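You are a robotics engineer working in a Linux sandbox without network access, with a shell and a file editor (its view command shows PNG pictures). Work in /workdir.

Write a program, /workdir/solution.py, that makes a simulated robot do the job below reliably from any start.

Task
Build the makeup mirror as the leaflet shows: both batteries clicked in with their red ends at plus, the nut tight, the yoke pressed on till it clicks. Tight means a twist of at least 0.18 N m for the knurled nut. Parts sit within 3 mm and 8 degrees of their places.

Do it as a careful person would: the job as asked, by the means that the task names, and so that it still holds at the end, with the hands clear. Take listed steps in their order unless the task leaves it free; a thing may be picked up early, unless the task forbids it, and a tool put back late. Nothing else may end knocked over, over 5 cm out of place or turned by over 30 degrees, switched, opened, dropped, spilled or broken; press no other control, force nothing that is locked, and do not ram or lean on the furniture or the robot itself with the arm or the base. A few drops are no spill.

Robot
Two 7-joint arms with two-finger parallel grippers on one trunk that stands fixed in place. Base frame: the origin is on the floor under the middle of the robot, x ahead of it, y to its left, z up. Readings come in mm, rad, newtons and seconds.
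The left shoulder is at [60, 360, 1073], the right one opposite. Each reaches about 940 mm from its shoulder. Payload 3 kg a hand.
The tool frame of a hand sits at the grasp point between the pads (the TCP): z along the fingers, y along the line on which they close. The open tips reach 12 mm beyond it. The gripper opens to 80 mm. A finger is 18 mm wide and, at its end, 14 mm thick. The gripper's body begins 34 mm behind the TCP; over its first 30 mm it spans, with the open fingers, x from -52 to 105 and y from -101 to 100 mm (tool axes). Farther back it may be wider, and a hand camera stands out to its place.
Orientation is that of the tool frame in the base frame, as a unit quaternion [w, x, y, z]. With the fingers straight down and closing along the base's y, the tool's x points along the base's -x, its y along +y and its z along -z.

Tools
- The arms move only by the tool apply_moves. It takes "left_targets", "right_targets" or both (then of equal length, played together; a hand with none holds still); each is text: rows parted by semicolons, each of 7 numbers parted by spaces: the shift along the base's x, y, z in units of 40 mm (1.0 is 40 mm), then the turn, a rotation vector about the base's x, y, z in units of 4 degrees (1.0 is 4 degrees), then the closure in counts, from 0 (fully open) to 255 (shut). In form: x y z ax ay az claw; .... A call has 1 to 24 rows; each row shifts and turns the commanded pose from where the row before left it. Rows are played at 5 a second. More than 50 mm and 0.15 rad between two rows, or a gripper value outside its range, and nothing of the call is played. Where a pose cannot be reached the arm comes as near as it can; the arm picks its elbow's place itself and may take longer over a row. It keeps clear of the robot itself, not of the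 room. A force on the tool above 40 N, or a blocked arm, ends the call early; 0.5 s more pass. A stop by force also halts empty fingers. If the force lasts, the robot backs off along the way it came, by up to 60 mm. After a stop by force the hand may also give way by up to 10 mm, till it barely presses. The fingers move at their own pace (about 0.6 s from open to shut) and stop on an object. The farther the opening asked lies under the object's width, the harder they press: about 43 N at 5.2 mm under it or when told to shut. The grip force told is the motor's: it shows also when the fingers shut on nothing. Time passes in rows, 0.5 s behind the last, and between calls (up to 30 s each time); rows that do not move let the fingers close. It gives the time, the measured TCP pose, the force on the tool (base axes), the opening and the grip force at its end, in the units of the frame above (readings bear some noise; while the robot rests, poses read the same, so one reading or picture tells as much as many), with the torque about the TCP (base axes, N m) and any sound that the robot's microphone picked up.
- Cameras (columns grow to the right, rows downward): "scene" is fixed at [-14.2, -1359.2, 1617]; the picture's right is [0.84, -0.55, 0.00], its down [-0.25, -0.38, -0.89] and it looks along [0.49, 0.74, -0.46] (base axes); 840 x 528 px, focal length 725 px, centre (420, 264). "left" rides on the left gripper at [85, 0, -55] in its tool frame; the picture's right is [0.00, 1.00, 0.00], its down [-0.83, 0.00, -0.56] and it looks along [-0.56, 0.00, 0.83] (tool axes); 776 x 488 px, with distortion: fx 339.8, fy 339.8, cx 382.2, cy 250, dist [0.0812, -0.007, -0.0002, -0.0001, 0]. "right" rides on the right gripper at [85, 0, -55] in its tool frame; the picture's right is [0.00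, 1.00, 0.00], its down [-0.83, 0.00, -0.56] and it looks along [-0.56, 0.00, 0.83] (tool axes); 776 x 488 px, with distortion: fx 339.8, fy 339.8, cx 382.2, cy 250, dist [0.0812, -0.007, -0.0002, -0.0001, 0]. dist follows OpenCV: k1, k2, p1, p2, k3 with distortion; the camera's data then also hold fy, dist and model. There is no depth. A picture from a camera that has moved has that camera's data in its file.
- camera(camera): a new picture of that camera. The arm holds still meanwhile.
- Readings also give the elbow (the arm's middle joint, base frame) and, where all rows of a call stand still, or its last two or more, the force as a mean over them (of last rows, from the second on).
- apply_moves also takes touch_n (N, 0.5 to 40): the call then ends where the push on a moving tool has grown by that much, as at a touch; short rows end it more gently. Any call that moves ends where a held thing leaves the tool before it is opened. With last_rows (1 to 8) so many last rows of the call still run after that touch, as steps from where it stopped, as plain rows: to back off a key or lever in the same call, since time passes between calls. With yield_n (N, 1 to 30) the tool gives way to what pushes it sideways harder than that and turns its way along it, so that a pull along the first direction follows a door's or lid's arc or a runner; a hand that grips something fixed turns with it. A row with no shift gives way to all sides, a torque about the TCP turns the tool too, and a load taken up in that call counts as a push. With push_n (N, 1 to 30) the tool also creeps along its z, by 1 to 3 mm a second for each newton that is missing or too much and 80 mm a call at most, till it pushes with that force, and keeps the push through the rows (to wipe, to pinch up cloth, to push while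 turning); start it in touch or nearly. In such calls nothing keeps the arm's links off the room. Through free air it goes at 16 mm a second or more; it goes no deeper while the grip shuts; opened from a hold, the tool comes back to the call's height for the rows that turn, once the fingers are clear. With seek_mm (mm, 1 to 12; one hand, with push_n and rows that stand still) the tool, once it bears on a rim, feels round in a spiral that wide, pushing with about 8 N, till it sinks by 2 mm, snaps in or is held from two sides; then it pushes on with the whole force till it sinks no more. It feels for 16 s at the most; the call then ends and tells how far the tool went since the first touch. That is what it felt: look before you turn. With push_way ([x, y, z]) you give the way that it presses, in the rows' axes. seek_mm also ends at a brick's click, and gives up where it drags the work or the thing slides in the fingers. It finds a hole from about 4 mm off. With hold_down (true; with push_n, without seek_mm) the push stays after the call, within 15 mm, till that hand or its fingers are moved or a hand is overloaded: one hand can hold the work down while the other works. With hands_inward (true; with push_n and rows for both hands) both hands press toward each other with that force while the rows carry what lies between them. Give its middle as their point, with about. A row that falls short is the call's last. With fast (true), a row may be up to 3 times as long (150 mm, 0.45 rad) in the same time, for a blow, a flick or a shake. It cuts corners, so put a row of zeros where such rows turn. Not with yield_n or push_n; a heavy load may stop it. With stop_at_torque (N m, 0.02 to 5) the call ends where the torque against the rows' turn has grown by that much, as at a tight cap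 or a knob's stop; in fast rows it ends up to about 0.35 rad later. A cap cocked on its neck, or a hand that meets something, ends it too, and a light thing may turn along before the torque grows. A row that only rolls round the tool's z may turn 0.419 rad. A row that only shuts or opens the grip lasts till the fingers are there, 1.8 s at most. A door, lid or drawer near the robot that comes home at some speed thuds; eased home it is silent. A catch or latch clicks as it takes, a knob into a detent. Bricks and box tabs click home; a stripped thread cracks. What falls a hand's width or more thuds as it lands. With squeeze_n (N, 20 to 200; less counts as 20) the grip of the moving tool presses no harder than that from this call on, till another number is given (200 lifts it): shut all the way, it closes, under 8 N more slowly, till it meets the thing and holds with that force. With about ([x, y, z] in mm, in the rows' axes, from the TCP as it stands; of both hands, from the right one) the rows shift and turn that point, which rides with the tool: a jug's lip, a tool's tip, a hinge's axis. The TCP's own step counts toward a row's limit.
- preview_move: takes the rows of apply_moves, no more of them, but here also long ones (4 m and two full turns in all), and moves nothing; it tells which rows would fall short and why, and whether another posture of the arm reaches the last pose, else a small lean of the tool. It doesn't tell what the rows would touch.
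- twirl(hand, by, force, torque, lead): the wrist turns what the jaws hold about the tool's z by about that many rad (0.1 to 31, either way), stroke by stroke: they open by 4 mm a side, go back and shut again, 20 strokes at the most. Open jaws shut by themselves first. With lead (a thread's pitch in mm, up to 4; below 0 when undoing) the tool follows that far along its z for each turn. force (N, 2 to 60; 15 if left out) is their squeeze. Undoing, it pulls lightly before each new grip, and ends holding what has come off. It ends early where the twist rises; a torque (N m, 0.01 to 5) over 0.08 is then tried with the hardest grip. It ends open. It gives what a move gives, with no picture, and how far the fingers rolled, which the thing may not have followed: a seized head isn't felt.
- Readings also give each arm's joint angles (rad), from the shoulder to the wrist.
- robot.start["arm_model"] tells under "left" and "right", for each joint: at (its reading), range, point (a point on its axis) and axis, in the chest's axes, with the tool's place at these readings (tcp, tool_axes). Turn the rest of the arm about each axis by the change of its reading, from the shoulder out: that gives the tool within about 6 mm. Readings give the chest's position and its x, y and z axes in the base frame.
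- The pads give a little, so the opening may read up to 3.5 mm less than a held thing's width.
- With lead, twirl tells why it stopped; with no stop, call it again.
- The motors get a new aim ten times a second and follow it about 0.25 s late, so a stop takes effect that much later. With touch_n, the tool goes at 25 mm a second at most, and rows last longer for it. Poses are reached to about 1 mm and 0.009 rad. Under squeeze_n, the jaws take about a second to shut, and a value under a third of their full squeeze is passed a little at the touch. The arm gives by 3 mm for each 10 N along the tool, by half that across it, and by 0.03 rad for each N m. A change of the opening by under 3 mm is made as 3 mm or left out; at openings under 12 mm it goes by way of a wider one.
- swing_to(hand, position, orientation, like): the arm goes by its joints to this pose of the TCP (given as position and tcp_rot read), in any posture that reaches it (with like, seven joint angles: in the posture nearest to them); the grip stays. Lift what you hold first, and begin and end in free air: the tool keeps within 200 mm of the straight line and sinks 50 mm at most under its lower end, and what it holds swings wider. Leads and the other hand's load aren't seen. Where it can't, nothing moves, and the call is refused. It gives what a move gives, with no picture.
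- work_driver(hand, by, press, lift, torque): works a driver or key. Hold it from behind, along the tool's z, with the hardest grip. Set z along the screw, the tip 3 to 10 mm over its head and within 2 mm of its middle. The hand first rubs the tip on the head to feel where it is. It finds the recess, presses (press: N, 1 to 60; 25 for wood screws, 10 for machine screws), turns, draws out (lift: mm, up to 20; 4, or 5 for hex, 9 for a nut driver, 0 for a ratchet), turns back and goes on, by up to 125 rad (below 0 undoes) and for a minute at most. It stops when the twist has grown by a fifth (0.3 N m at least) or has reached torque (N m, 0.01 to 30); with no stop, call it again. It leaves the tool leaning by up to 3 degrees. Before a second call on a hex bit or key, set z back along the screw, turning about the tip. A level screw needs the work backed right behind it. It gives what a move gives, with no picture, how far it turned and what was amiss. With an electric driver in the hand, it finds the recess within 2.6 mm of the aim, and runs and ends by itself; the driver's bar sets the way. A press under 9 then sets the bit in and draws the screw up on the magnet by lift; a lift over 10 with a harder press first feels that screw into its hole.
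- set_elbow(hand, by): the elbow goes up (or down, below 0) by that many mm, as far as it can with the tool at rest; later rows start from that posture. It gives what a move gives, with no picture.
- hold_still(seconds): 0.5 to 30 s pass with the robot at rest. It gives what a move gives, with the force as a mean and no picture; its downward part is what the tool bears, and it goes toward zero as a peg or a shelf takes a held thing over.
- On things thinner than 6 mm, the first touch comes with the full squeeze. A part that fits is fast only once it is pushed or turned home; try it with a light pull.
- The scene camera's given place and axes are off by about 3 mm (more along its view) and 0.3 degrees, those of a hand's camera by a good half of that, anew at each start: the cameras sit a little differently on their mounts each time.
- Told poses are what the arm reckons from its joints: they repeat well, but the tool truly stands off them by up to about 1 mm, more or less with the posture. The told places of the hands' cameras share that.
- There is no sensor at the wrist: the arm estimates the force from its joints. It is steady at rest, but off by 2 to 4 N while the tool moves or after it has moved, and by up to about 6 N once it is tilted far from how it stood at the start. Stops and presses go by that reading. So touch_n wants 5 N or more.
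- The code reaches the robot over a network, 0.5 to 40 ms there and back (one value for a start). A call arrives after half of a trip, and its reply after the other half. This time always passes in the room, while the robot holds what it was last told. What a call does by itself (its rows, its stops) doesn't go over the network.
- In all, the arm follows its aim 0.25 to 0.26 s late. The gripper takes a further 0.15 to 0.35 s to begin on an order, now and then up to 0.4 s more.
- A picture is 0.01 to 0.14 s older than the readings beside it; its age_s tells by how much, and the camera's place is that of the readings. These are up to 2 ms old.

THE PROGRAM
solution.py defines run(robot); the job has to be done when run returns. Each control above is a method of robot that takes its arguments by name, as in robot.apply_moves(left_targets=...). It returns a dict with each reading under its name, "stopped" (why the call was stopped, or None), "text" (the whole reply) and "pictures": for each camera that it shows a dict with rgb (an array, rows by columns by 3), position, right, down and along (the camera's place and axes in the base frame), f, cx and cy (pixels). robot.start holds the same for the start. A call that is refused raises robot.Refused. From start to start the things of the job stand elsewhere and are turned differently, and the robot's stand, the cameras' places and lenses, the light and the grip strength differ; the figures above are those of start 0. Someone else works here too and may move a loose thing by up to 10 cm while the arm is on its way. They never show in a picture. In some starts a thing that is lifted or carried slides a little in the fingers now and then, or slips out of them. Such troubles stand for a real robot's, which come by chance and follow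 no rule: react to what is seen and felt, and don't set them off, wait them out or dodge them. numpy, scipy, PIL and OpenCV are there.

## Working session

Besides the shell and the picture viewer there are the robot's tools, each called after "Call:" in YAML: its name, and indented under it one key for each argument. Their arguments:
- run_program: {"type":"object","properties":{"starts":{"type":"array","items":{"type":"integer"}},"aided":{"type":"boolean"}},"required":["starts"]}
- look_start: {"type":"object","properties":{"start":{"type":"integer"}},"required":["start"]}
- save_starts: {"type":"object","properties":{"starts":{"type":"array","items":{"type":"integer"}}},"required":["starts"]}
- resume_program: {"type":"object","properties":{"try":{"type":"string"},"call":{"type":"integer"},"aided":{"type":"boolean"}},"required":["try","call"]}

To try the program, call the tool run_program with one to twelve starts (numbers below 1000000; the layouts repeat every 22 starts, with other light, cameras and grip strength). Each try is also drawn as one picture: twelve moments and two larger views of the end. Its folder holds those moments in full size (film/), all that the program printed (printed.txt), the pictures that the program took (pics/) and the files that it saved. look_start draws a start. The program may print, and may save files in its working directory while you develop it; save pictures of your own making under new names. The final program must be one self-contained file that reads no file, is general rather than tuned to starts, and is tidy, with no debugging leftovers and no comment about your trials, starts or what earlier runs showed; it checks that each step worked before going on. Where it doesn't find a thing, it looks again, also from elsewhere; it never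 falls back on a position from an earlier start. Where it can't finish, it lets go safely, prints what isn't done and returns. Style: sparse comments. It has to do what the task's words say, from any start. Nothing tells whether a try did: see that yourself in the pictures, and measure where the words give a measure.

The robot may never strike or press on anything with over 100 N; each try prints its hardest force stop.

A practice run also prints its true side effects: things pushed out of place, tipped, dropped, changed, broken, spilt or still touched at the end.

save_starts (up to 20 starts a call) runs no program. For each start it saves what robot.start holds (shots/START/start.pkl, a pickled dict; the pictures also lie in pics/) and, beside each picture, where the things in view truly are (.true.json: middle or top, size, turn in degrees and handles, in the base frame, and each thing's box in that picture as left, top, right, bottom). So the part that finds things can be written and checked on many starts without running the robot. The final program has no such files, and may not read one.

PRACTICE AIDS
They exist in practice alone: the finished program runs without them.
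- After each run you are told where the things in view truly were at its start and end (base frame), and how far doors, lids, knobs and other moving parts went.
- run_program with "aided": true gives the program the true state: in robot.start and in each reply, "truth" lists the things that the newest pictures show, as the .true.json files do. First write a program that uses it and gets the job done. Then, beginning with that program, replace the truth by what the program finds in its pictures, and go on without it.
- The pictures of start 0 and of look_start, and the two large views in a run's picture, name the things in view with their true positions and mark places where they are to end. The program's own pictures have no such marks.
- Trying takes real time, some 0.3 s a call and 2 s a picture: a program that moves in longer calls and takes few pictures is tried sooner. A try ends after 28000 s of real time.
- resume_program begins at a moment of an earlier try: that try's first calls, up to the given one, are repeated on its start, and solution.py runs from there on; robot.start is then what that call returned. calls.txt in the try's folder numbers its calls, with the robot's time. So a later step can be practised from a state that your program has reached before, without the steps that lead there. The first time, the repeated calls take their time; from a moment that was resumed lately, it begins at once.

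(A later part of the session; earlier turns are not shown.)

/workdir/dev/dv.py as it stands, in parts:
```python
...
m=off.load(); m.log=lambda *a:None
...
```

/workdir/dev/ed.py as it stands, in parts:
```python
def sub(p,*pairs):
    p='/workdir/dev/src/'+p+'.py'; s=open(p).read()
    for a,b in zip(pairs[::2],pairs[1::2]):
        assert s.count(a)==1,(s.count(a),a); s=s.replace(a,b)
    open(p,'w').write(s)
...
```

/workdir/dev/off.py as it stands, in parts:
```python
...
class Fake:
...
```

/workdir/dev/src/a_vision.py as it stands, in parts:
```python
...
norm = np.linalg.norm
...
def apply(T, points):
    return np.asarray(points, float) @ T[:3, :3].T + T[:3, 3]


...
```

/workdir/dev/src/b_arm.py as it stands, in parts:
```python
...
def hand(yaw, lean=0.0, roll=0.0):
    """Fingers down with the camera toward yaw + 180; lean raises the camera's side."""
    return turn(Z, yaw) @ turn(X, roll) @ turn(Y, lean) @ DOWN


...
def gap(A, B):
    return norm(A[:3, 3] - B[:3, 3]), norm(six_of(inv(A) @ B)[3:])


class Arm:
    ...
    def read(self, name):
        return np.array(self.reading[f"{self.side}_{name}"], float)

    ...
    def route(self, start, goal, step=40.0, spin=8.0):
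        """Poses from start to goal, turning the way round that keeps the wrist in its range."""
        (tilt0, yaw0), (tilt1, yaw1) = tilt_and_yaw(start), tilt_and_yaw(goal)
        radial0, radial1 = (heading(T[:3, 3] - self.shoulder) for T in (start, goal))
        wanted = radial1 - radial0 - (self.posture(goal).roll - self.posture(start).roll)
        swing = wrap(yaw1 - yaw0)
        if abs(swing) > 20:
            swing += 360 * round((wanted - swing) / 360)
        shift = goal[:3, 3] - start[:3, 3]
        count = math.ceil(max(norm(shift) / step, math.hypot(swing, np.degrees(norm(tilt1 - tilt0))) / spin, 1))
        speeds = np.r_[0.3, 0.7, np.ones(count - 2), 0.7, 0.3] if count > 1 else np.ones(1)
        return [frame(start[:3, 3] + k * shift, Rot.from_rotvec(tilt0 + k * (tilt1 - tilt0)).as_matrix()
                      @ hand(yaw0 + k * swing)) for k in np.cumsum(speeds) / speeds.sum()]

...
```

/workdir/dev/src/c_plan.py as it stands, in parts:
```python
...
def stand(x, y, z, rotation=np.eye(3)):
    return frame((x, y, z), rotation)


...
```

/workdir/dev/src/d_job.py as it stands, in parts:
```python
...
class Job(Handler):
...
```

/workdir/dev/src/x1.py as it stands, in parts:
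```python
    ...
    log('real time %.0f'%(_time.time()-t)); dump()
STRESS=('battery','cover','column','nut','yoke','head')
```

```bash
cd /workdir; sed -n 1,400p dev/src/d_job.py
```

```text
# ---------------------------------------------------------------- looking

LOOKOUTS = {"left": (150,), "right": (-130, -460)}
PARKED = {"left": stand(530, 150, 1380, hand(0)), "right": stand(500, -480, 1120, hand(0))}
BATTERIES = "battery 1", "battery 2"


class Watcher(Table):
    """Moves the cameras about and keeps track of the things."""

    def __init__(self, robot):
        super().__init__()
        self.robot = robot
        self.left, self.right = Arm(robot, "left"), Arm(robot, "right")
        self.arm, self.lost = self.left, set()
        self.held = self.held_width = self.hold = self.first_hold = None

    def use(self, arm):
        if arm is not self.arm:
            self.park()
            self.arm = arm

    def park(self):
        self.arm.opening = OPEN
        self.travel(PARKED[self.arm.side])

    def travel(self, goal):
        load = apply(self.hold, SKINS[kind(self.held)]) if self.held else None
        poses = self.plan_way(self.arm, goal, load)
        poses = drop_test(self, poses)  #D
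        stopped = poses and self.arm.play(poses)
        if stopped:
            raise Trouble(stopped)
        if max(gap(self.arm.pose, goal)) > 3:
            self.arm.go(goal)

    def survey(self):
        self.views = []
        for arm in (self.left, self.right):
            self.use(arm)
            pictures = [self.robot.start["pictures"][arm.side]]
            for y in LOOKOUTS[arm.side]:
                arm.go(stand(570, y, 1030, hand(0, 12)))
                pictures.insert(0, arm.look().picture)
            for picture in pictures[::-1]:
                if not arm.calibrated:
                    arm.calibrate(picture)
            self.views += [arm.view_of(picture) for picture in pictures]
            arm.wood = wood_colour(arm.view_of(pictures[0]))
        self.find_wall()
        for name, stance in LAID_OUT.items():
            found = sightings(name, [stance], self.views)
            for i, key in enumerate(BATTERIES if name == "battery" else (name,)):
                if i < len(found):
                    self.note(key, found[i])
                elif name != "leaflet":
                    self.lost.add(key)
            if found and name in ("leaflet", "base", "head", "yoke"):
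                for view in self.views:
                    view.cover.append((SOLIDS[name], found[0]))
        if not self.lost.intersection(BATTERIES):
            first, second = (self.loose[key] for key in BATTERIES)
            self.loose["battery rest"] = frame((first + second)[:3, 3] / 2, first[:3, :3])

    def note(self, key, T):
        on_rest = key in ("yoke", "head") and T[2, 2] > 0.99 and abs((T - LAID_OUT[key].pose)[2, 3]) < 5
        for each in (key, key + " rest") if on_rest else (key,):
            self.loose[each] = T
            self.lost.discard(each)
        note_pose('note', key, T, self.robot)  #D

    def look(self):
        view = self.arm.look()
        if self.held:
            self.check_hold(view)
        return view

    def check_hold(self, view):
        """Measures how the part lies in the fingers, also if it has slid down in them, and hides it in the view."""
        name = kind(self.held)
        if abs(self.arm.width - self.held_width) > 3:
            raise Trouble(f"the {name} slipped out")
        solids, doubt, expected = SOLIDS[name], np.array(PARTS[name].doubt), view.tool @ self.first_hold
        T, share = fit(solids, expected, [view], doubt, view.tool, 12)
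        slides = [fit(solids, shifted(expected, -drop * Z), [view], doubt * (1.5, 1, 1.5, 1, 2, 1), view.tool, 30)[0] for drop in (4, 11, 18, 25)]
        slid, slid_share = max((fit(solids, slid, [view], doubt, view.tool) for slid in slides), key=lambda option: option[1])
        log('hold', name, '%.2f %.2f' % (share, slid_share), f1(six_of(inv(view.tool) @ T @ inv(self.first_hold))), f1(six_of(inv(view.tool) @ slid @ inv(self.first_hold))))  #D
        note_fit(name, view, expected, T, share)  #D
        if slid_share > share + 0.1:
            T, share = slid, slid_share
        if share > 0.3:
            self.hold = inv(view.tool) @ T
            if max(gap(self.hold, self.first_hold)) > 4:
                self.first_hold = self.hold
        note_pose('held', name, view.tool @ self.hold, self.robot)  #D
        view.cover.append((solids, view.tool @ self.hold))

    def look_at(self, point, distance, bearing=0, slanted=False):
        """Takes a picture of a point from about that far and that side; gives None where the arm has no room for it."""
        arm, points = self.arm, self.obstacles()
        tries = [(1, 20), (1, 5), (1, -10), (1.3, 5), (1.3, -10), (1.3, -25), (1.8, -25)]
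        for farther, lean in [(1, -5)] * slanted + tries:
            T = frame(rotation=hand(heading(point - arm.shoulder) + bearing, lean))
            T = shifted(T, point - apply(T @ arm.mount, farther * distance * np.array([0, -0.1, 1])))
            if arm.slack(T) > 10 and self.room(arm, T, [OPEN], points) > 25:
                arm.opening = OPEN
                self.travel(T)
                return self.look()
        return None

    def model(self, key):
        """A thing's solids; the base's include what is fitted on it, as far as that shows."""
        if key != "base":
            return SOLIDS[kind(key)] + HEAD * (key == "head rest" and "head" in self.loose)
        solids = BASE[:1] + ROD if self.has("cover") else BASE
        if self.has("cover") and not self.has("yoke"):
            solids = solids + BLADE
        return solids + [solid.raised(T[2, 3]) for name, T in self.fitted if name not in ("battery", "head") for solid in SOLIDS[name]]

    def find(self, key):
        """Looks for a thing however it lies: first where it was, then all over the table, and from several sides."""
        self.use(self.right)
        name, stances, below = kind(key), FALLEN[kind(key)], 0
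        if key == "base" and self.has("cover"):
            name, stances, below = "cover", [Stance(COVER_COLOURS, on_table(PARTS["cover"].seat))], PARTS["cover"].seat
        known = [(kind(other), T) for other, T in self.loose.items() if other not in self.lost]
        if "base" not in self.lost:
            known += [(other, self.base @ T) for other, T in self.fitted]
        spots = [(*self.loose[key][:2, 3], TABLE)] if key in self.loose else []
        spots += [(700, y, TABLE) for y in (-100, -450, 220)]
        for bearing, spot in itertools.product((0, 70, -70), np.array(spots)):
            views = [view for view in (self.look_at(spot, 330, bearing), self.look_at(spot, 330, bearing + 60, True)) if view]
            for view in views:
                view.cover += [(SOLIDS[other], T) for other, T in known if other in ("leaflet", "head", "yoke", "column", name)]
            for T in sightings(name, stances, views, [(v - 270, v + 270) for v in spot[:2]])[:3] if views else ():
                if all(norm(middle_of(name, T) - middle_of(name, taken)) > 10 for other, taken in known if other == name):
                    if self.confirm(key, shifted(T, -below * Z), views, bearing - 60):
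                        return
        raise Trouble(f"the {kind(key)} was not found")

    def confirm(self, key, T, views, bearing):
        """Takes a closer look at a sighting from another side, and notes its pose if it holds."""
        before, self.loose[key] = self.loose.get(key), T
        middle = middle_of(kind(key), T)
        close = self.look_at(middle, 220, bearing, True) or self.look_at(middle, 220)
        if close:
            flat, leaning = (fit(self.model(key), T, [close] + views, spread, frame(middle), 14) for spread in (ON_TABLE, ANYHOW))
            log('confirm %.2f %.2f' % (flat[1], leaning[1]))  #D
            T, share = leaning if leaning[1] > flat[1] + 0.03 and key in PARTS and key != "base" else flat
            note_fit(key, close, self.loose[key], T, share)  #D
            if share > 0.4:
                self.note(key, levelled(kind(key), T))
                return True
        del self.loose[key]
        if before is not None:
            self.loose[key] = before
        return False

    def locate(self, keys):
        for key in self.lost.intersection(keys):
            self.find(key)

    def measure(self, key, view, limit, spread=ON_TABLE):
        """Refits a loose thing in a view, where it is expected within the limit."""
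        before = self.loose[key]
        T, share = fit(self.model(key), before, [view], np.array(spread), upright_pivot(before), 14)
        note_fit(key, view, before, T, share, self.model(key))  #D
        note_pose('measure %.2f' % share, key, T, self.robot)  #D
        if share < 0.38 or norm(T[:3, 3] - before[:3, 3]) > limit:
            self.lost.add(key)
            raise Trouble(f"the {kind(key)} is not where it was")
        self.loose[key] = T

    def check_base(self, view):
        self.measure("base", view, 12, (2.5, 2.5, 1, 0.2, 0.2, 1.5))

    def turn_by_marks(self, views):
        T = fit(BASE[:2], self.base, views, ON_TABLE, search=14)[0]
        marks = grid_of((36, 38.7, 41.5), (-SLOT, SLOT), 16)
        return [(views[-1].sample("red", apply(T @ spin, marks)), T @ spin) for spin in spins(Z, range(0, 360, 2))]

    def turn_by_shape(self, views):
        shape = [solid.raised(PARTS["yoke"].seat) for solid in YOKE] if self.has("yoke") else BLADE
        fits = [fit(shape, self.base @ spin, views, np.array([1, 1, 1, 0.1, 0.1, 8]), shifted(self.base, 108 * Z), 6)
                for spin in spins(Z, range(-90, 90, 10))]
        return [(share, frame(self.base[:3, 3], turn(Z, heading(T[:, 0])))) for T, share in fits]

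    def read_base(self):
        """Finds the base's exact place and turn: by its plus marks, else by the blade or the yoke."""
        self.use(self.right)
        self.locate(["base"])
        covered, views = self.has("cover"), []
        height, distance = (150, 250) if self.has("yoke") else (108, 85) if covered else (20, 250)
        for bearing in (0, 70, 180, -70):
            view = self.look_at(apply(self.base, height * Z), distance, bearing)
            if view is None:
                continue
            views.append(view)
            if covered:
                self.check_base(view)
            if len(views) > covered:
                merit, T = max(self.turn_by_shape(views) if covered else self.turn_by_marks(views), key=lambda option: option[0])
                note_pose('turn %.2f' % merit, 'base', T, self.robot)  #D
                if merit > 0.35:
                    self.loose["base"] = T
                    return self.check_base(view)
        self.lost.add("base")
        raise Trouble("the base's turn was not seen")

    def lies_on(self, key, seat, above=3.5):
        """Whether a loose part was last seen at a seat in the base, or up to that much above it."""
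        if key not in self.loose or key in self.lost:
            return False
        name = kind(key)
        T = inv(self.base @ seat) @ self.loose[key]
        T = T @ FLIPS[name] if name in FLIPS and T[2, 2] < 0 else T
        axes = (0,) if name == "battery" else (2,) if name in ROUND else (0, 2)
        return norm(T[:2, 3]) < 6 and -4 < T[2, 3] < above and all(T[i, i] > math.cos(math.radians(7)) for i in axes)

    def check_seat(self, key, seat, view):
        """Makes sure by sight that a part which was let go is at its seat."""
        name = kind(key)
        if name != "cover":
            self.check_base(view)
        expected = self.base @ seat
        view.cover.append((ROD + BLADE, self.base))
        aside = 4 if name == "cover" else 1
        T, share = fit(SOLIDS[name], expected, [view], np.array([aside, aside, 3, 2, 2, 2]), search=14)
        note_fit(name, view, expected, T, share)  #D
        log('seat', name, '%.2f' % share, f1(six_of(inv(expected) @ T)))  #D
        if share < 0.38:
            self.lost.add(key)
            raise Trouble(f"the {name} is not on the base")
        if name == "cover" and norm((T - expected)[:3, 3]) < 15:
            self.loose["base"] = shifted(self.base, (T - expected)[:3, 3] * (1, 1, 0))
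        self.note(key, T)
        if not self.lies_on(key, seat):
            raise Trouble(f"the {name} is not seated")

    def count_in(self, key, seat):
        del self.loose[key]
        self.fitted.append((kind(key), seat))
        self.right.clicked = False


# ---------------------------------------------------------------- handling

class Handler(Watcher):
    """Takes, carries and sets down the parts."""

    def follow(self, key, pose, view, limit):
        """Measures a thing anew, and moves a hand pose along with it."""
        before = self.loose[key]
        self.measure(key, view, limit)
        spun = turn(Z, 0 if key in ROUND and abs(before[2, 2]) > 0.99 else six_of(self.loose[key] @ inv(before))[5])
        return frame(spun @ (pose - before)[:3, 3] + (*self.loose[key][:2, 3], before[2, 3]), spun @ pose[:3, :3])

    def pick(self, key, pose):
        arm, name = self.arm, kind(key)
        part = PARTS[name]
        arm.opening = OPEN
        self.travel(shifted(pose, 70 * Z))
        pose = self.follow(key, pose, arm.look(), 15)
        arm.go(shifted(pose, 22 * Z), step=20)
        pose = self.follow(key, pose, arm.look(), 4)
        arm.jaws(part.opening)
        self.lost.add(key)
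        arm.go(pose, step=5, within=1.2, touch_n=10)
        width = arm.jaws(0)
        if not part.widths[0] - 2 < width < part.widths[-1] + 2:
            raise Trouble(f"the grip on the {name} failed")
        self.lost.discard(key)
        hold = right_way_up(name, inv(pose) @ self.loose.pop(key))
        if name == "yoke" and width > np.mean(part.widths):
            # The pads settle on the nearest flats of the hub.
            askew = wrap(2 * heading(hold[:, 0])) / 2
            hold = frame(rotation=turn(Z, math.copysign(11.25, askew) - askew)) @ hold
        self.held, self.held_width, self.hold, self.first_hold, arm.clicked = key, width, hold, hold, False
        arm.rise(25, 10)
        self.look()
        if (arm.pose @ hold)[2, 3] - (arm.pose @ self.hold)[2, 3] > 10:
            arm.lower(25, 7)
            self.release(18)
            raise Trouble(f"the {name} slid in the fingers")

    def release(self, extra):
        """Lets go; the part counts as lost till it has been seen again."""
        key, self.held = self.held, None
        self.loose[key] = self.arm.pose @ self.hold
        self.lost.add(key)
        self.arm.jaws(min(OPEN, self.held_width + extra))
        return key

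    def set_in(self, pose, slack=6):
        """Lowers the held part till it touches, feels for the way on if it is too high, and makes sure that it went all the way."""
        arm, floor = self.arm, (pose @ self.hold)[2, 3]
        for seeks_left in (2, 1, 0):
            arm.lower(arm.pose[2, 3] - pose[2, 3] + 5, 8, 3)
            log('left to go %.1f' % (arm.pose[2, 3] - pose[2, 3]))  #D
            if arm.pose[2, 3] - pose[2, 3] < 2.5 and arm.width > self.held_width - 3:
                return
            self.look()
            if (arm.pose @ self.hold)[2, 3] < floor + slack:
                return
            if seeks_left:
                arm.seek()
        raise Trouble(f"the {kind(self.held)} did not go on")

    def put_down(self, targets):
        arm, name = self.arm, kind(self.held)
        cost, target, pose = self.plan_place(arm, name, self.hold, targets, self.obstacles(), 2)
        if cost == math.inf:
            raise Trouble(f"the {name} cannot be put down as it is held")
        self.travel(shifted(pose, 20 * Z))
        self.look()
        pose = target @ inv(self.hold)
        if name == "head":
            self.set_in(pose)
        else:
            arm.go(shifted(pose, 16 * Z))
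            arm.lower(arm.pose[2, 3] - pose[2, 3] + 2, 10 if name == "base" else 7, 3)
        key = self.release(18)
        arm.rise(45)
        arm.jaws(OPEN)
        self.loose[key] = levelled(name, target)
        self.measure(key, arm.look(), 15)
        self.lost.discard(key)

    def places(self, key, near):
        """Ways to lay a part on bare table, the nearest first; each is a list of poses that look alike."""
        name, taken = kind(key), []
        nearby, radius = cKDTree(self.obstacles(key)[:, :2]), max(50, norm(SKINS[name][:, :2], axis=1).max() + 20)
        alike = spins(X, range(-60, 61, 10)) if name == "battery" else HALF_TURN if name == "yoke" else ANY_YAW
        spots = grid_of(range(500, 821, 15), range(-520, 300, 15), 0)
        for spot in spots[np.argsort(norm((spots - near)[:, :2], axis=1))]:
            in_reach = norm((spot - self.right.shoulder)[:2]) < (830 if name == "cover" else 760)
            if in_reach and all(norm(spot - old) > 40 for old in taken) and self.is_bare(spot, radius, nearby):
                taken.append(spot)
                for stance in FALLEN[name]:
                    for spin in spins(Z, range(0, 360, 45) if len(stance.yaws) > 1 else (0,)):
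                        yield [shifted(spin @ stance.pose, spot) @ same for same in alike]

    def put_aside(self):
        """Lays the held part on the table, or the head back on its rest."""
        self.look()
        name, points = kind(self.held), self.obstacles()
        options = [[self.loose["head rest"] @ spin for spin in HALF_TURN]] if name == "head" else self.places(self.held, self.arm.pose[:3, 3])
        for places in itertools.islice(options, 200):
            if self.plan_place(self.arm, name, self.hold, places, points)[0] < 25:
                return self.put_down(places)
        raise Trouble(f"there is no place for the {name}")

    def plan_fetch(self, key, targets, T):
        if key == "yoke" and T[2, 2] < 0.8:
            return math.inf, None
        return self.plan_grip(self.right, key, targets, T)

    def bring_closer(self, key, targets):
        """Has either hand move a part to where, and lay it so that, the right one can take it well."""
        here = self.loose[key]
        for places in itertools.islice(self.places(key, here[:3, 3]), 160):
            if self.plan_fetch(key, targets, levelled(kind(key), places[0]))[0] < 25:
                for arm in (self.right, self.left):
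                    cost, pose = self.plan_grip(arm, key, places)
                    if cost < 40:
                        self.use(arm)
                        self.pick(key, pose)
                        return self.put_down(places)
        self.lost.add(key)
        raise Trouble(f"the {kind(key)} cannot be gripped where it is")

    def plan_slide(self, goal):
        """The cost and the grip on a post of the head's rest that is easiest for sliding it to the goal."""
        points, own = self.obstacles("head", "head rest"), np.r_[SKINS["head rest"], SKINS["head"]]
        return min(((sum(self.effort(self.right, T @ grip, [27], points, apply(T, own), 1.5) for T in (self.loose["head rest"], goal)), grip)
                    for grip in POST_GRIPS), key=lambda plan: plan[0])

    def slide_rest(self, goal):
        """Slides the head's rest over the table, with the head if that is on it."""
        self.use(self.right)
        arm, loaded = self.right, "head" in self.loose
        cost, grip = self.plan_slide(goal)
        if cost == math.inf:
            raise Trouble("the head's rest is out of reach")
        self.lost.update(["head"] * loaded)
        back = stand(0, 0, -45)
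        arm.opening = OPEN
        self.travel(self.loose["head rest"] @ grip @ back)
        self.measure("head rest", arm.look(), 15)
        self.lost.add("head rest")
        pose = frame((*self.loose["head rest"][:2, 3], LAID_OUT["head"].pose[2, 3]), turn(Z, heading(self.loose["head rest"][:, 0])))
        try:
            arm.opening = 27
            arm.go(pose @ grip @ stand(0, 0, -20), step=10, within=1.2)
            arm.go(pose @ grip, step=5, within=1.2, touch_n=10)
            if abs(arm.jaws(0) - 17) > 3:
                raise Trouble("the grip on the head's rest failed")
            arm.go(shifted(frame((*goal[:2, 3], pose[2, 3]), turn(Z, heading(goal[:, 0]))) @ grip, 0.5 * Z), step=8)
```

```bash
cd /workdir; sed -n 400,720p dev/src/d_job.py; cat dev/dv.py dev/ed.py dev/off.py dev/sm dev/lg
```

```text
            arm.go(shifted(frame((*goal[:2, 3], pose[2, 3]), turn(Z, heading(goal[:, 0]))) @ grip, 0.5 * Z), step=8)
            self.loose["head rest"] = arm.pose @ inv(grip)
        finally:
            arm.jaws(27)
            arm.move(arm.pose @ back, 10)
        arm.jaws(OPEN)
        self.measure("head rest", arm.look(), 20)
        self.note("head" if loaded else "head rest", self.loose["head rest"])

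    def pull_rest(self, targets):
        """Slides the head's rest toward the robot, no farther than the hand needs to take the head."""
        rest = self.loose["head rest"]
        if self.rest_home is None:
            self.rest_home = rest
        nearby = cKDTree(self.obstacles("head", "head rest")[:, :2])
        inward = unit((self.right.shoulder - rest[:3, 3]) * (1, 1, 0))
        for distance, aside in itertools.product(range(30, 221, 15), (0, -25, 25, -50, 50)):
            goal = shifted(rest, distance * turn(Z, aside) @ inward)
            swept = np.concatenate([apply(shifted(rest, k * (goal - rest)[:3, 3]), SKINS["head rest"]) for k in (0.3, 0.65, 1)])
            if nearby.query(swept[:, :2])[0].min() > 12 and self.plan_slide(goal)[0] < math.inf:
                self.loose["head rest"] = goal
                cost = self.plan_fetch("head", targets, goal)[0]
                self.loose["head rest"] = rest
                if cost < 9:
                    log('rest goes by', distance, aside)  #D
                    return self.slide_rest(goal)
        raise Trouble("the head is out of reach")

    def fetch(self, keys, seats):
        """Has the right hand take one of the parts, so that it can be put at one of the seats in the base."""
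        targets = [self.base @ seat for seat in seats]
        if self.held:
            self.look()
            if self.arm is self.right and self.plan_place(self.arm, kind(self.held), self.hold, targets, self.obstacles(), 2)[0] < math.inf:
                if self.held != "yoke" or self.held_width > np.mean(PARTS["yoke"].widths):
                    return
            self.put_aside()
        self.locate(keys)
        for last in (False, True):
            cost, pose, key = min(((*self.plan_fetch(key, targets, self.loose[key]), key) for key in keys), key=lambda plan: plan[0])
            if pose is not None:
                self.use(self.right)
                return self.pick(key, pose)
            if last:
                raise Trouble(f"the {kind(key)} cannot be gripped where it is")
            if key != "head":
                self.bring_closer(key, targets)
            elif self.loose["head"][2, 2] > 0.99:
                self.pull_rest(targets)

    def align(self, seats, above, aside=0.0):
        """Brings the held part exactly over one of its seats, that much above it; gives the seat and the hand's pose there."""
        arm, name = self.arm, kind(self.held)
        cost, target, pose = self.plan_place(arm, name, self.hold, [self.base @ seat for seat in seats], self.obstacles(), 2)
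        if cost == math.inf:
            raise Trouble(f"the {name} cannot be put on as it is held")
        seat, off = inv(self.base) @ target, (arm.pose @ self.hold - target)[:3, 3]
        if name in ROUND and norm(off[:2]) < 5 and off[2] < above - 8:
            return seat, shifted(arm.pose, -off[2] * Z)
        for _ in range(3):
            self.travel(shifted(pose, (above + 22) * Z - aside * unit(pose[:3, 0] * (1, 1, 0))))
            self.check_base(self.look())
            before, pose = pose, self.base @ seat @ inv(self.hold)
            if max(gap(before, pose)) < 5:
                break
        arm.go(shifted(pose, (above + 22) * Z), step=20)
        arm.go(shifted(pose, (above + 8) * Z), step=20, touch_n=10)
        arm.go(shifted(pose, above * Z), step=20, within=1.0, touch_n=10)
        return seat, pose

    def press_home(self, over):
        """Presses with the shut fingertips, which touch the part at that pose; tells whether it clicked."""
        arm = self.right
        if norm((arm.pose - over)[:3, 3]) > 25:
            arm.opening = 40
            self.travel(shifted(over, 30 * Z))
        else:
            arm.rise(max(10, over[2, 3] - arm.pose[2, 3] + 5))
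        arm.go(shifted(over, 11 * Z), within=1)
        arm.jaws(0)
        arm.lower(14, 6, 2)
        arm.press()
        log('click', arm.clicked, 'height %.1f' % (arm.pose[2, 3] - over[2, 3]))  #D
        arm.rise(15)
        return arm.clicked

    def recover(self):
        """Frees the hand after a mishap, and notes a part that it has lost."""
        arm = self.arm
        arm.reading = self.robot.hold_still(seconds=1.0)
        if self.held and abs(arm.width - self.held_width) > 3:
            key = self.release(0)
            self.loose[key] = frame((*self.loose[key][:2, 3], TABLE))
        if not self.held:
            arm.jaws(min(OPEN, arm.width + 14))
        if arm.pose[2, 3] < TABLE + 260:
            arm.move(shifted(arm.pose, (10 if self.held in ROUND else 30) * Z), 10)

    def let_go(self):
        """Empties the hand: onto a free place if it can, else onto whatever is below."""
        try:
            self.put_aside()
        except Trouble:
            self.recover()
        if self.held:
            self.arm.lower(self.arm.pose[2, 3] - TABLE, 7)
            self.release(18)
            self.arm.rise(45)


# ---------------------------------------------------------------- the steps

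PITCH = 1.75
TWIST = 0.32


class Job(Handler):
    def __init__(self, robot):
        super().__init__(robot)
        self.rest_home = None

    def handy(self, T, points, spare):
        """Whether the right hand can do all the work on a base that stands there."""
        arm, radial = self.right, heading(T[:3, 3] - self.right.shoulder)
        poses = [stand(*T[:2, 3], TABLE + height, hand(radial)) for height in (90, 270)]
        if not self.has("cover"):
            poses += [T @ stand(0, side * SLOT, height) @ grip_at(0, 10, -8, 90 * side) for side in SIDES for height in (38, 90)]
        if min(map(arm.slack, poses)) < spare:
            return False
        poses += [stand(*T[:2, 3], TABLE + 94, hand(radial + yaw)) for yaw in range(-100, 201, 30)]
        return all(self.room(arm, pose, [60], points) > spare for pose in poses)

    def set_base(self):
        """Reads the base, and shifts or turns it a little where the hand could not work on it."""
        if self.held:
            self.put_aside()
        self.read_base()
        points, base = self.obstacles("base"), self.base
        if self.handy(base, points, 3) or self.has("cover"):
            return
        nearby = cKDTree(points[:, :2])
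        for x, y, angle in sorted(grid_of(range(-160, 161, 10), range(-160, 161, 10), range(-45, 46, 5)), key=lambda v: norm(v * (1, 1, 1.5))):
            place = frame(base[:3, 3] + (x, y, 0), turn(Z, angle) @ base[:3, :3])
            if nearby.query(place[:2, 3])[0] > 75 and self.handy(place, points, 16) and self.is_bare(place[:3, 3], 75, nearby):
                log('base goes by', x, y, angle)  #D
                pose = self.plan_grip(self.right, "base", [place])[1]
                if pose is not None:
                    self.pick("base", pose)
                    self.put_down([place])
                    return self.read_base()
                break
        raise Trouble("the base is out of reach")

    def put_battery(self):
        arm, keys = self.right, [key for key in BATTERIES if key in self.loose or key in self.lost or key == self.held]
        taken = [T[1, 3] for name, T in self.fitted if name == "battery"]
        slots = [stand(0, y, PARTS["battery"].seat) for y in (-SLOT, SLOT) if y not in taken]
        if not self.held:
            self.locate(keys)
        key, slot = next(((key, slot) for key in keys for slot in slots if self.lies_on(key, slot, 9)), (None, None))
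        if key is None:
            seats = [shifted(slot, 11 * Z) @ spin for slot in slots for spin in spins(X, range(-60, 61, 5))]
            self.fetch(keys, seats)
            slot = stand(0, self.align(seats, 5)[0][1, 3].round(), PARTS["battery"].seat)
            arm.lower(14, 6, 2)
            key = self.release(8)
        self.press_home(self.base @ slot @ grip_at(7, 10, -12, math.copysign(90, slot[1, 3])))
        arm.opening = OPEN
        arm.rise(50)
        view = arm.look()
        self.check_seat(key, slot, view)
        minus, plus = (view.sample("red", apply(self.base @ slot, grid_of((15 * end, 19 * end), 0, 0))) for end in SIDES)
        log('red ends', f2((minus, plus)))  #D
        if minus > plus + 0.3:
            self.lost.add(key)
            raise Trouble("the battery lies the wrong way round")
        self.count_in(key, slot)

    def thread_on(self, name):
        """Lowers the cover, the column or the nut over the rod; the nut stays on top of the thread."""
        arm, height = self.right, PARTS[name].seat + (10 if name == "nut" else 0)
        seat = stand(0, 0, height)
        self.locate([name])
        if not self.lies_on(name, seat):
            seats = [seat @ spin for spin in ANY_YAW]
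            self.fetch([name], seats)
            self.set_in(self.align(seats, 113 - height, 110 if name == "cover" else 0)[1])
            self.release(18)
            arm.rise(124 - height)
            arm.jaws(OPEN)
        self.check_seat(name, seat, arm.look())
        self.count_in(name, seat)

    def stroke_nut(self, yaw, firmly):
        """Turns the nut by one stroke of the wrist; gives the angle and whether the twist stopped it."""
        arm, nut = self.right, self.fitted[-1][1]
        arm.spin((yaw - tilt_and_yaw(arm.pose)[1] + 20) % 360 - 20)
        arm.go(stand(*self.base[:2, 3], TABLE + nut[2, 3] + 14, hand(yaw)), within=1)
        if abs(arm.jaws(0) - PARTS["nut"].widths[0]) > 2.5:
            raise Trouble("the grip on the nut failed")
        start = tilt_and_yaw(arm.pose)[1]
        stopped = arm.spin(-280, 5, stop_at_torque=TWIST, push_n=20, push_way=[0, 0, -1]) if firmly else arm.spin(-280)
        angle = (start - tilt_and_yaw(arm.pose)[1] + 20) % 360 - 20
        nut[2, 3] = max(PARTS["nut"].seat, nut[2, 3] - PITCH * angle / 360)
        arm.jaws(44)
        log('turned %.0f' % angle, 'to %.1f' % nut[2, 3])  #D
        if stopped and "torque" not in stopped:
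            raise Trouble(stopped)
        return angle, bool(stopped)

    def screw_nut(self):
        """Runs the nut down, then turns it, with the base pressed down, till the twist stops two strokes running."""
        arm, nut, seat = self.right, self.fitted[-1][1], PARTS["nut"].seat
        yaw = heading(self.base[:3, 3] - arm.shoulder) - arm.roll_range[0] - 20
        arm.opening = 44
        self.travel(stand(*self.base[:2, 3], TABLE + 140, hand(yaw)))
        self.check_base(arm.look())
        note_nut(self)  #D
        while nut[2, 3] > seat + 2.4:
            self.stroke_nut(yaw, False)
        stopped = tight = False
        for _ in range(7):
            stopped_before, (angle, stopped) = stopped, self.stroke_nut(yaw, True)
            tight = stopped_before and stopped and angle < 45
            if tight:
                break
        arm.rise(45)
        arm.jaws(OPEN)
        view = arm.look()
        note_nut(self)  #D
        self.check_base(view)
        fits = [fit(NUT, self.base @ stand(0, 0, seat + up), [view], np.array([0.5, 0.5, 3, 0.5, 0.5, 0.1])) for up in (0, 5, 10)]
        height = (inv(self.base) @ max(fits, key=lambda option: option[1])[0])[2, 3]
        log('nut height %.1f' % height, 'tight', tight)  #D
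        if height > seat + 3:
            nut[2, 3] = height
        if height > seat + 3 or not tight:
            raise Trouble("the nut is not tight")

    def put_yoke(self):
        arm, seats = self.right, [shifted(spin, PARTS["yoke"].seat * Z) for spin in HALF_TURN]
        if not self.held:
            self.locate(["yoke"])
        seat = next((seat for seat in seats if self.lies_on("yoke", seat, 6)), None)
        if seat is None:
            self.fetch(["yoke"], seats)
            seat, pose = self.align(seats, 19)
            self.set_in(pose)
            self.release(18)
            self.loose["base"] = shifted(self.base, (arm.pose - pose)[:3, 3] * (0.5, 0.5, 0))
        overs = [self.base @ seat @ grip_at(32.5, 0, yaw=yaw) for yaw in (-21, 21, 159, 201)]
        clicked = self.press_home(min((over for over in overs if arm.slack(over) > -10), key=lambda over: gap(over, arm.pose)[1], default=overs[0]))
        arm.rise(70)
        arm.jaws(OPEN)
        self.check_seat("yoke", seat, arm.look())
        if not clicked:
            raise Trouble("the yoke did not click")
        self.count_in("yoke", seat)

    def put_head(self):
        arm, seats = self.right, [shifted(spin, PARTS["head"].seat * Z) for spin in HALF_TURN]
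        self.locate(["head"])
        seat = next((seat for seat in seats if self.lies_on("head", seat)), None)
        if seat is None:
            self.fetch(["head"], seats)
            seat, pose = self.align(seats, 20)
            self.set_in(pose, 4)
            self.release(30)
            arm.rise(45)
            arm.jaws(OPEN)
        self.check_seat("head", seat, arm.look())
        self.count_in("head", seat)

    def put_rest_back(self):
        if self.rest_home is not None:
            self.locate(["head rest"])
            if self.loose["head rest"][:3, 0] @ self.rest_home[:3, 0] < 0:
                self.rest_home = self.rest_home @ HALF_TURN[1]
            self.slide_rest(self.rest_home)
            distance, angle = gap(self.loose["head rest"], self.rest_home)
            if distance > 25 or angle > 15:
                raise Trouble("the head's rest is not back in its place")

    def attempt(self, title, step):
        """Tries a step till it works, freeing the hand and looking again after each mishap."""
        for _ in range(8):
            try:
                if "base" in self.lost and step != self.set_base:
                    self.set_base()
                step()
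                return True
            except (Trouble, self.robot.Refused) as trouble:
                print(f"{title}: {str(trouble)[:70]}")
                log('TROUBLE', title, trouble)  #D
                self.recover()
        return False

    def steps(self):
        return [("looking over the table", self.survey), ("readying the base", self.set_base),
                ("the first battery", self.put_battery), ("the second battery", self.put_battery),
                *[(f"the {name}", functools.partial(self.thread_on, name)) for name in ROUND],
                ("tightening the nut", self.screw_nut), ("reading the blade", self.read_base), ("the yoke", self.put_yoke),
                ("the mirror head", self.put_head), ("putting the head's rest back", self.put_rest_back)]


def work(job, steps):
    try:
        while steps and job.attempt(*steps[0]):
            save_state(job, steps[0][0])  #D
            steps.pop(0)
    except Exception as error:
        print(f"{steps[0][0]}: {error!r}")
        log(traceback.format_exc())  #D
    if steps:
        save_state(job, 'gave up')  #D
        print("Not done:", ", ".join(title for title, _ in steps))
    else:
        print("The mirror is built.")
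    if job.held:
        job.attempt("letting go", job.let_go)
    job.attempt("clearing the hand", job.park)
# dev: load the views of a run with truth
import sys,glob,json,pickle,os; sys.path.insert(0,'/workdir/dev')
import off, numpy as np, cv2
from PIL import Image
m=off.load(); m.log=lambda *a:None
globals().update({k:v for k,v in m.__dict__.items() if not k.startswith('__')})
np.set_printoptions(precision=2,suppress=True,linewidth=170)
def rundir(run): return sorted(glob.glob('/workdir/runs/%s'%run) or glob.glob('/workdir/runs/%s*'%run))[0]
def pic(f):
    p=json.load(open(f[:-4]+'.json')); p['rgb']=np.array(Image.open(f).convert('RGB')); return p
class Run:
    def __init__(s,run):
        s.dir=rundir(run); s.d=pickle.load(open(s.dir+'/dbg.pkl','rb'))
        s.files=[(f[:-5]+'.png',json.load(open(f))) for f in sorted(glob.glob(s.dir+'/pics/*.json')) if 'scene' not in f and 'true' not in f]
        s.calls={v['call']:v for v in s.d['views']}
    def view(s,call):
        v=s.calls[call]; c=[(f,j) for f,j in s.files if v['side'] in os.path.basename(f)]
        f=min(c,key=lambda fj:norm(np.array(fj[1]['position'])-v['at'])+1e-4*abs(int(os.path.basename(fj[0])[:3])-call))[0]
        V=View(pic(f),v['pose'],v['tool'],[(fingers(v['width']),v['tool'])]); V.truth=v['truth']; V.file=f; V.width=v['width']; V.call=call; return V
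    def fits(s,name=None): return [f for f in s.d['fits'] if name is None or f['name'].startswith(name)]
def overlay(v,items,size=500,pad=1.2,rot=True,dots=True):
    Q=[]
    for solids,T in items:
        eye=apply(inv(T),v.eye); W=apply(T,outline(solids,eye,norm(eye)/90)[0]); Q.append(v.project(W[v.sees(W)]))
    q=np.concatenate(Q)
    if len(q)==0: return np.zeros((size,size,3),np.uint8)
    mid=(q.min(0)+q.max(0))/2; k=size/(max((q.max(0)-q.min(0)).max(),30)*pad)*(-1 if rot else 1)
    M=np.array([[k,0,size/2-k*mid[0]],[0,k,size/2-k*mid[1]]])
    im=cv2.warpAffine(v.picture['rgb'],M,(size,size),flags=cv2.INTER_CUBIC)
    if dots:
      for p in q@M[:,:2].T+M[:,2]: cv2.circle(im,(int(round(p[0]*8)),int(round(p[1]*8))),8,(0,255,0),-1,cv2.LINE_AA,3)
    return im
def show(ims,cols=2,out='/tmp/a.png'):
    ims=list(ims)
    while len(ims)%cols: ims.append(np.zeros_like(ims[0]))
    Image.fromarray(np.vstack([np.hstack(ims[i:i+cols]) for i in range(0,len(ims),cols)])).save(out)
def sub(p,*pairs):
    p='/workdir/dev/src/'+p+'.py'; s=open(p).read()
    for a,b in zip(pairs[::2],pairs[1::2]):
        assert s.count(a)==1,(s.count(a),a); s=s.replace(a,b)
    open(p,'w').write(s)
def put(p,name,text):
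    "replace the def of that name"
    import re
    p='/workdir/dev/src/'+p+'.py'; s=open(p).read()
    m=list(re.finditer(r'^( *)def %s\(.*\n(?:(?:\1 .*)?\n)*'%name,s,re.M)); assert len(m)==1,(len(m),name); m=m[0]
    tail=len(m.group(0))-len(m.group(0).rstrip('\n'))
    open(p,'w').write(s[:m.start()]+text.strip('\n')+'\n'*tail+s[m.end():] if text.strip() else s[:m.start()]+s[m.end():])
import sys,pickle,importlib.util,numpy as np,os
def load(path='/workdir/solution.py'):
    spec=importlib.util.spec_from_file_location('sol',path); m=importlib.util.module_from_spec(spec); sys.modules['sol']=m; spec.loader.exec_module(m)
    m.log=lambda *a: print(*a)
    return m
class Fake:
    Refused=Exception
    def __init__(s,start): s.start=pickle.load(open('/workdir/shots/%d/start.pkl'%start,'rb')); s.truth=[]
def job_of(m,run,tag):
    d=pickle.load(open('/workdir/runs/%s/dbg.pkl'%run,'rb')); st=d['states'][tag]
    j=m.Job(Fake(int(run.split('start')[1])%22)); j.__dict__.update(st['job'])
    for a in (j.left,j.right): a.__dict__.update(st['arms'][a.side])
    return j
def true_job(m,s):
    import layouts
    L=layouts.layout(s); j=m.Job(Fake(s)); j.wall=520.
    def P(n,z): t=L[n]; return m.frame((*t['centre'][:2],z),m.turn(m.Z,t['yaw']))
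    j.loose={'base':P('mirror base',740),'cover':P('battery cover',740),'column':P('column',740),'nut':P('knurled nut',740),'yoke':P('yoke',752),'head':P('mirror head',813),'battery 1':P('b0',755),'battery 2':P('b1',755)}
    j.rests={'yoke':j.loose['yoke'],'head':j.loose['head'],'battery':P('battery rest',755)}
    f='/workdir/dev/leaflets.pkl'
    if os.path.exists(f) and s%22 in pickle.load(open(f,'rb')): j.loose['leaflet']=pickle.load(open(f,'rb'))[s%22]
    return j
#!/bin/bash
# sm RUN : per-start summary
for d in /workdir/runs/$1*; do echo "== $(basename $d)"; grep -E "${2:-TROUBLE|Traceback|Error|poor|real time|click|left to go|seat |wall|base goes|confirm|turn 0}" $d/log.txt | grep -v " mv " | sed -E 's/ \([0-9. -]+\) [-0-9.]+ err/ err/' | cut -c1-110 | tr '\n' ';' | sed 's/;\[/; [/g'; echo; done
#!/bin/bash
# lg RUN [from-pattern] : compact log
d=$(ls -d /workdir/runs/$1*|head -1)
sed -n "/${2:-.}/,\$p" $d/log.txt | sed -E "s/ \(right hand\)| \(left hand\)//; s/the force on the tool changed by as much as was asked.*/touch/; s/(look .).*(\|[^|]*)$/\1 ..\2/; s/push_way=\[0, 0, -1\]//" | cut -c1-${3:-170}
```

```bash
cd /workdir; ls runs | tail -50 | tr '\n' ' '; for d in runs/02[0-7]*; do echo "== $d: $(grep -E 'TROUBLE' $d/log.txt | cut -c1-120 | head -12 | tr '\n' ';')"; done | cut -c1-700
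```

```text
005_start11 006_start11 007_start11 008_start11 009_start11 010_start11 011_start11 012_start11 013_start0 013_start1 013_start10 013_start2 013_start3 013_start4 013_start5 013_start6 013_start7 013_start8 013_start9 014_start3 015_start3 016_start3 017_start3 018_start3 019_start3 020_start3 021_start3 022_start1 022_start9 023_start1 023_start9 024_start9 025_start0 025_start10 025_start2 025_start4 025_start5 025_start6 025_start7 025_start8 026_start0 026_start5 026_start6 026_start7 027_start11 027_start12 027_start14 027_start18 027_start20 027_start21 == runs/020_start3: 
== runs/021_start3: 
== runs/022_start1: 
== runs/022_start9: [9] TROUBLE readying the base the base's turn was not seen;[18] TROUBLE readying the base the base's turn was not seen;[27] TROUBLE readying the base the base's turn was not seen;[36] TROUBLE readying the base the base's turn was not seen;[45] TROUBLE readying the base the base's turn was not seen;[54] TROUBLE readying the base the base's turn was not seen;
== runs/023_start1: [123] TROUBLE the nut stopped in row 5 (right hand): the held thing left the tool; the commanded pose is now the measure;[219] TROUBLE the yoke the yoke did not go on;[229] TROUBLE the yoke the yoke did not go on;[239] TROUBLE the yoke the yoke did not go on;
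== runs/023_start9: [38] TROUBLE readying the base the base's turn was not seen;[160] TROUBLE the cover the cover did not go on;[170] TROUBLE the cover the cover slipped out;[196] TROUBLE the cover the cover did not go on;[229] TROUBLE the column the column did not go on;[333] TROUBLE the yoke the yoke did not go on;[343] TROUBLE the yoke the yoke did not go on;[353] TROUBLE the yoke the yoke did not go on;[363] TROUBLE the yoke the yoke did not go on;[373] TROUBLE the yoke the yoke did not go on;[385] TROUBLE the yoke the yoke did not go on;
== runs/024_start9: 
== runs/025_start0: [226] TROUBLE the mirror head the head is out of reach;[229] TROUBLE the mirror head the head is out of reach;[232] TROUBLE the mirror head the head is out of reach;[234] TROUBLE the mirror head the head is out of reach;
== runs/025_start10: 
== runs/025_start2: [91] TROUBLE the column the column is not where it was;
== runs/025_start4: 
== runs/025_start5: [67] TROUBLE the cover stopped in row 6 (right hand): the held thing left the tool; the commanded pose is now the measur;[130] TROUBLE the nut stopped in row 12 (right hand): the held thing left the tool; the commanded pose is now the measur;[231] TROUBLE the mirror head the head is out of reach;[234] TROUBLE the mirror head the head is out of reach;[237] TROUBLE the mirror head the head is out of reach;[239] TROUBLE the mirror head the head is out of reach;
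== runs/025_start6: [84] TROUBLE the cover the cover is not where it was;[230] TROUBLE the mirror head the head is out of reach;[233] TROUBLE the mirror head the head is out of reach;[236] TROUBLE the mirror head the head is out of reach;[238] TROUBLE the mirror head the head is out of reach;
== runs/025_start7: [43] TROUBLE the second battery the battery cannot be put on as it is held;[84] TROUBLE the cover the cover is not seated;[100] TROUBLE the cover the base is not where it was;[120] TROUBLE the cover the base was not found;[140] TROUBLE the cover the base was not found;
== runs/025_start8: [62] TROUBLE the cover the cover is not where it was;
== runs/026_start0: [81] TROUBLE the cover the cover is not where it was;[275] TROUBLE the mirror head the head rest is not where it was;
== runs/026_start5: 
== runs/026_start6: [62] TROUBLE the second battery stopped in row 15 (right hand): the held thing left the tool; the commanded pose is now ;[260] TROUBLE the mirror head the head rest is not where it was;[295] TROUBLE the mirror head the base is not where it was;
== runs/026_start7: [34] TROUBLE the first battery the base is not where it was;
== runs/027_start11: [21] TROUBLE the first battery dropped on purpose;[93] TROUBLE the cover dropped on purpose;[137] TROUBLE the column dropped on purpose;[201] TROUBLE the nut dropped on purpose;[232] TROUBLE the nut the nut is not on the base;[249] TROUBLE the nut stopped in row 5 (right hand): the held thing left the tool; the commanded pose is now the measure;[273] TROUBLE the nut the nut is not on the base;[301] TROUBLE the nut the nut is not on the base;[326] TROUBLE the nut the nut is not on the base;[354] TROUBLE the nut the nut is not on the base;[377] TROUBLE the nut the nut is not on the base;
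== runs/027_start12: [21] TROUBLE the first battery dropped on purpose;[56] TROUBLE the second battery the battery cannot be gripped where it is;[65] TROUBLE the second battery the battery cannot be gripped where it is;[74] TROUBLE the second battery the battery cannot be gripped where it is;[83] TROUBLE the second battery the battery cannot be gripped where it is;[92] TROUBLE the second battery the battery cannot be gripped where it is;[101] TROUBLE the second battery the battery cannot be gripped where it is;[110] TROUBLE the second battery the battery cannot be gripped where it is;[119] TROUBLE the second battery the battery cannot be gripped where it is;
== runs/027_start14: [21] TROUBLE the first battery dropped on purpose;[94] TROUBLE the cover dropped on purpose;[136] TROUBLE the column stopped in row 5 (right hand): the held thing left the tool; the commanded pose is now the meas;[158] TROUBLE the column dropped on purpose;[199] TROUBLE the nut dropped on purpose;[219] TROUBLE the nut stopped in row 6 (right hand): the held thing left the tool; the commanded pose is now the measure;[323] TROUBLE the yoke dropped on purpose;[333] TROUBLE the yoke the yoke cannot be gripped where it is;[342] TROUBLE the yoke the yoke cannot be gripped where it is;[351] TROUBLE the yoke the yoke cannot be gripped where it is;[360] TROUBLE the yoke the yoke 
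== runs/027_start18: [21] TROUBLE the first battery dropped on purpose;[76] TROUBLE the cover dropped on purpose;[121] TROUBLE the column dropped on purpose;[141] TROUBLE the column row 9 steps farther than a row can; nothing moved;[145] TROUBLE the column row 8 steps farther than a row can; nothing moved;[149] TROUBLE the column row 8 steps farther than a row can; nothing moved;[153] TROUBLE the column row 8 steps farther than a row can; nothing moved;[157] TROUBLE the column row 8 steps farther than a row can; nothing moved;[161] TROUBLE the column row 7 steps farther than a row can; nothing moved;[165] TROUBLE the column row 7 steps farther than a row can; nothing moved;
== runs/027_start20: [21] TROUBLE the first battery dropped on purpose;[58] TROUBLE the first battery the base is not where it was;[97] TROUBLE the first battery the battery is not where it was;[113] TROUBLE the first battery stopped in row 6 (right hand): the arm was blocked (forearm on something outside); the c;[123] TROUBLE the first battery the battery cannot be gripped where it is;[144] TROUBLE the second battery the battery cannot be gripped where it is;[153] TROUBLE the second battery the battery cannot be gripped where it is;[162] TROUBLE the second battery the battery cannot be gripped where it is;[171] TROUBLE the second battery the battery cannot be gripped where it is;[180] TROUB
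== runs/027_start21: [23] TROUBLE the first battery dropped on purpose;[62] TROUBLE the second battery the battery is not where it was;[107] TROUBLE the second battery the battery was not found;[152] TROUBLE the second battery the battery was not found;[197] TROUBLE the second battery the battery was not found;[242] TROUBLE the second battery the battery was not found;[267] TROUBLE the second battery the battery cannot be gripped where it is;[313] TROUBLE the second battery the battery was not found;[359] TROUBLE the second battery the battery was not found;
```

```bash
cd /workdir; cp -r dev/src dev/src_v3; python3 - <<'E'
exec(open('dev/ed.py').read())
sub('b_arm','''        count = math.ceil(max(norm(shift) / step, math.hypot(swing, np.degrees(norm(tilt1 - tilt0))) / spin, 1))
''','''        tilting = np.degrees(tilt1 - tilt0)
        angle = max(norm(tilting + swing * Rot.from_rotvec(tilt).apply(Z)) for tilt in (tilt0, tilt1))
        count = math.ceil(max(norm(shift) / step, max(angle, math.hypot(swing, norm(tilting))) / spin, 1))
''')
sub('x1',"STRESS=('battery','cover','column','nut','yoke','head')","STRESS=()")
E
dev/mk; cat > /tmp/t1.py <<'E'
exec(open('/workdir/dev/dv.py').read())
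j=m.Job(off.Fake(0)); a=j.right; rng=np.random.default_rng(0); w=0
for i in range(3000):
    A,B=[stand(rng.uniform(500,800),rng.uniform(-500,0),800,hand(rng.uniform(-180,180),rng.uniform(-60,60),rng.uniform(-45,45))) for _ in 'ab']
    B[:3,3]=A[:3,3]+rng.normal(size=3)*20
    P=[A]+a.route(A,B); w=max(w,max(gap(p,q)[1] for p,q in zip(P,P[1:])))
print(w, np.degrees(.15))
E
python3 /tmp/t1.py
```

```text
1676 lines
7.983690414259297 8.594366926962348
```

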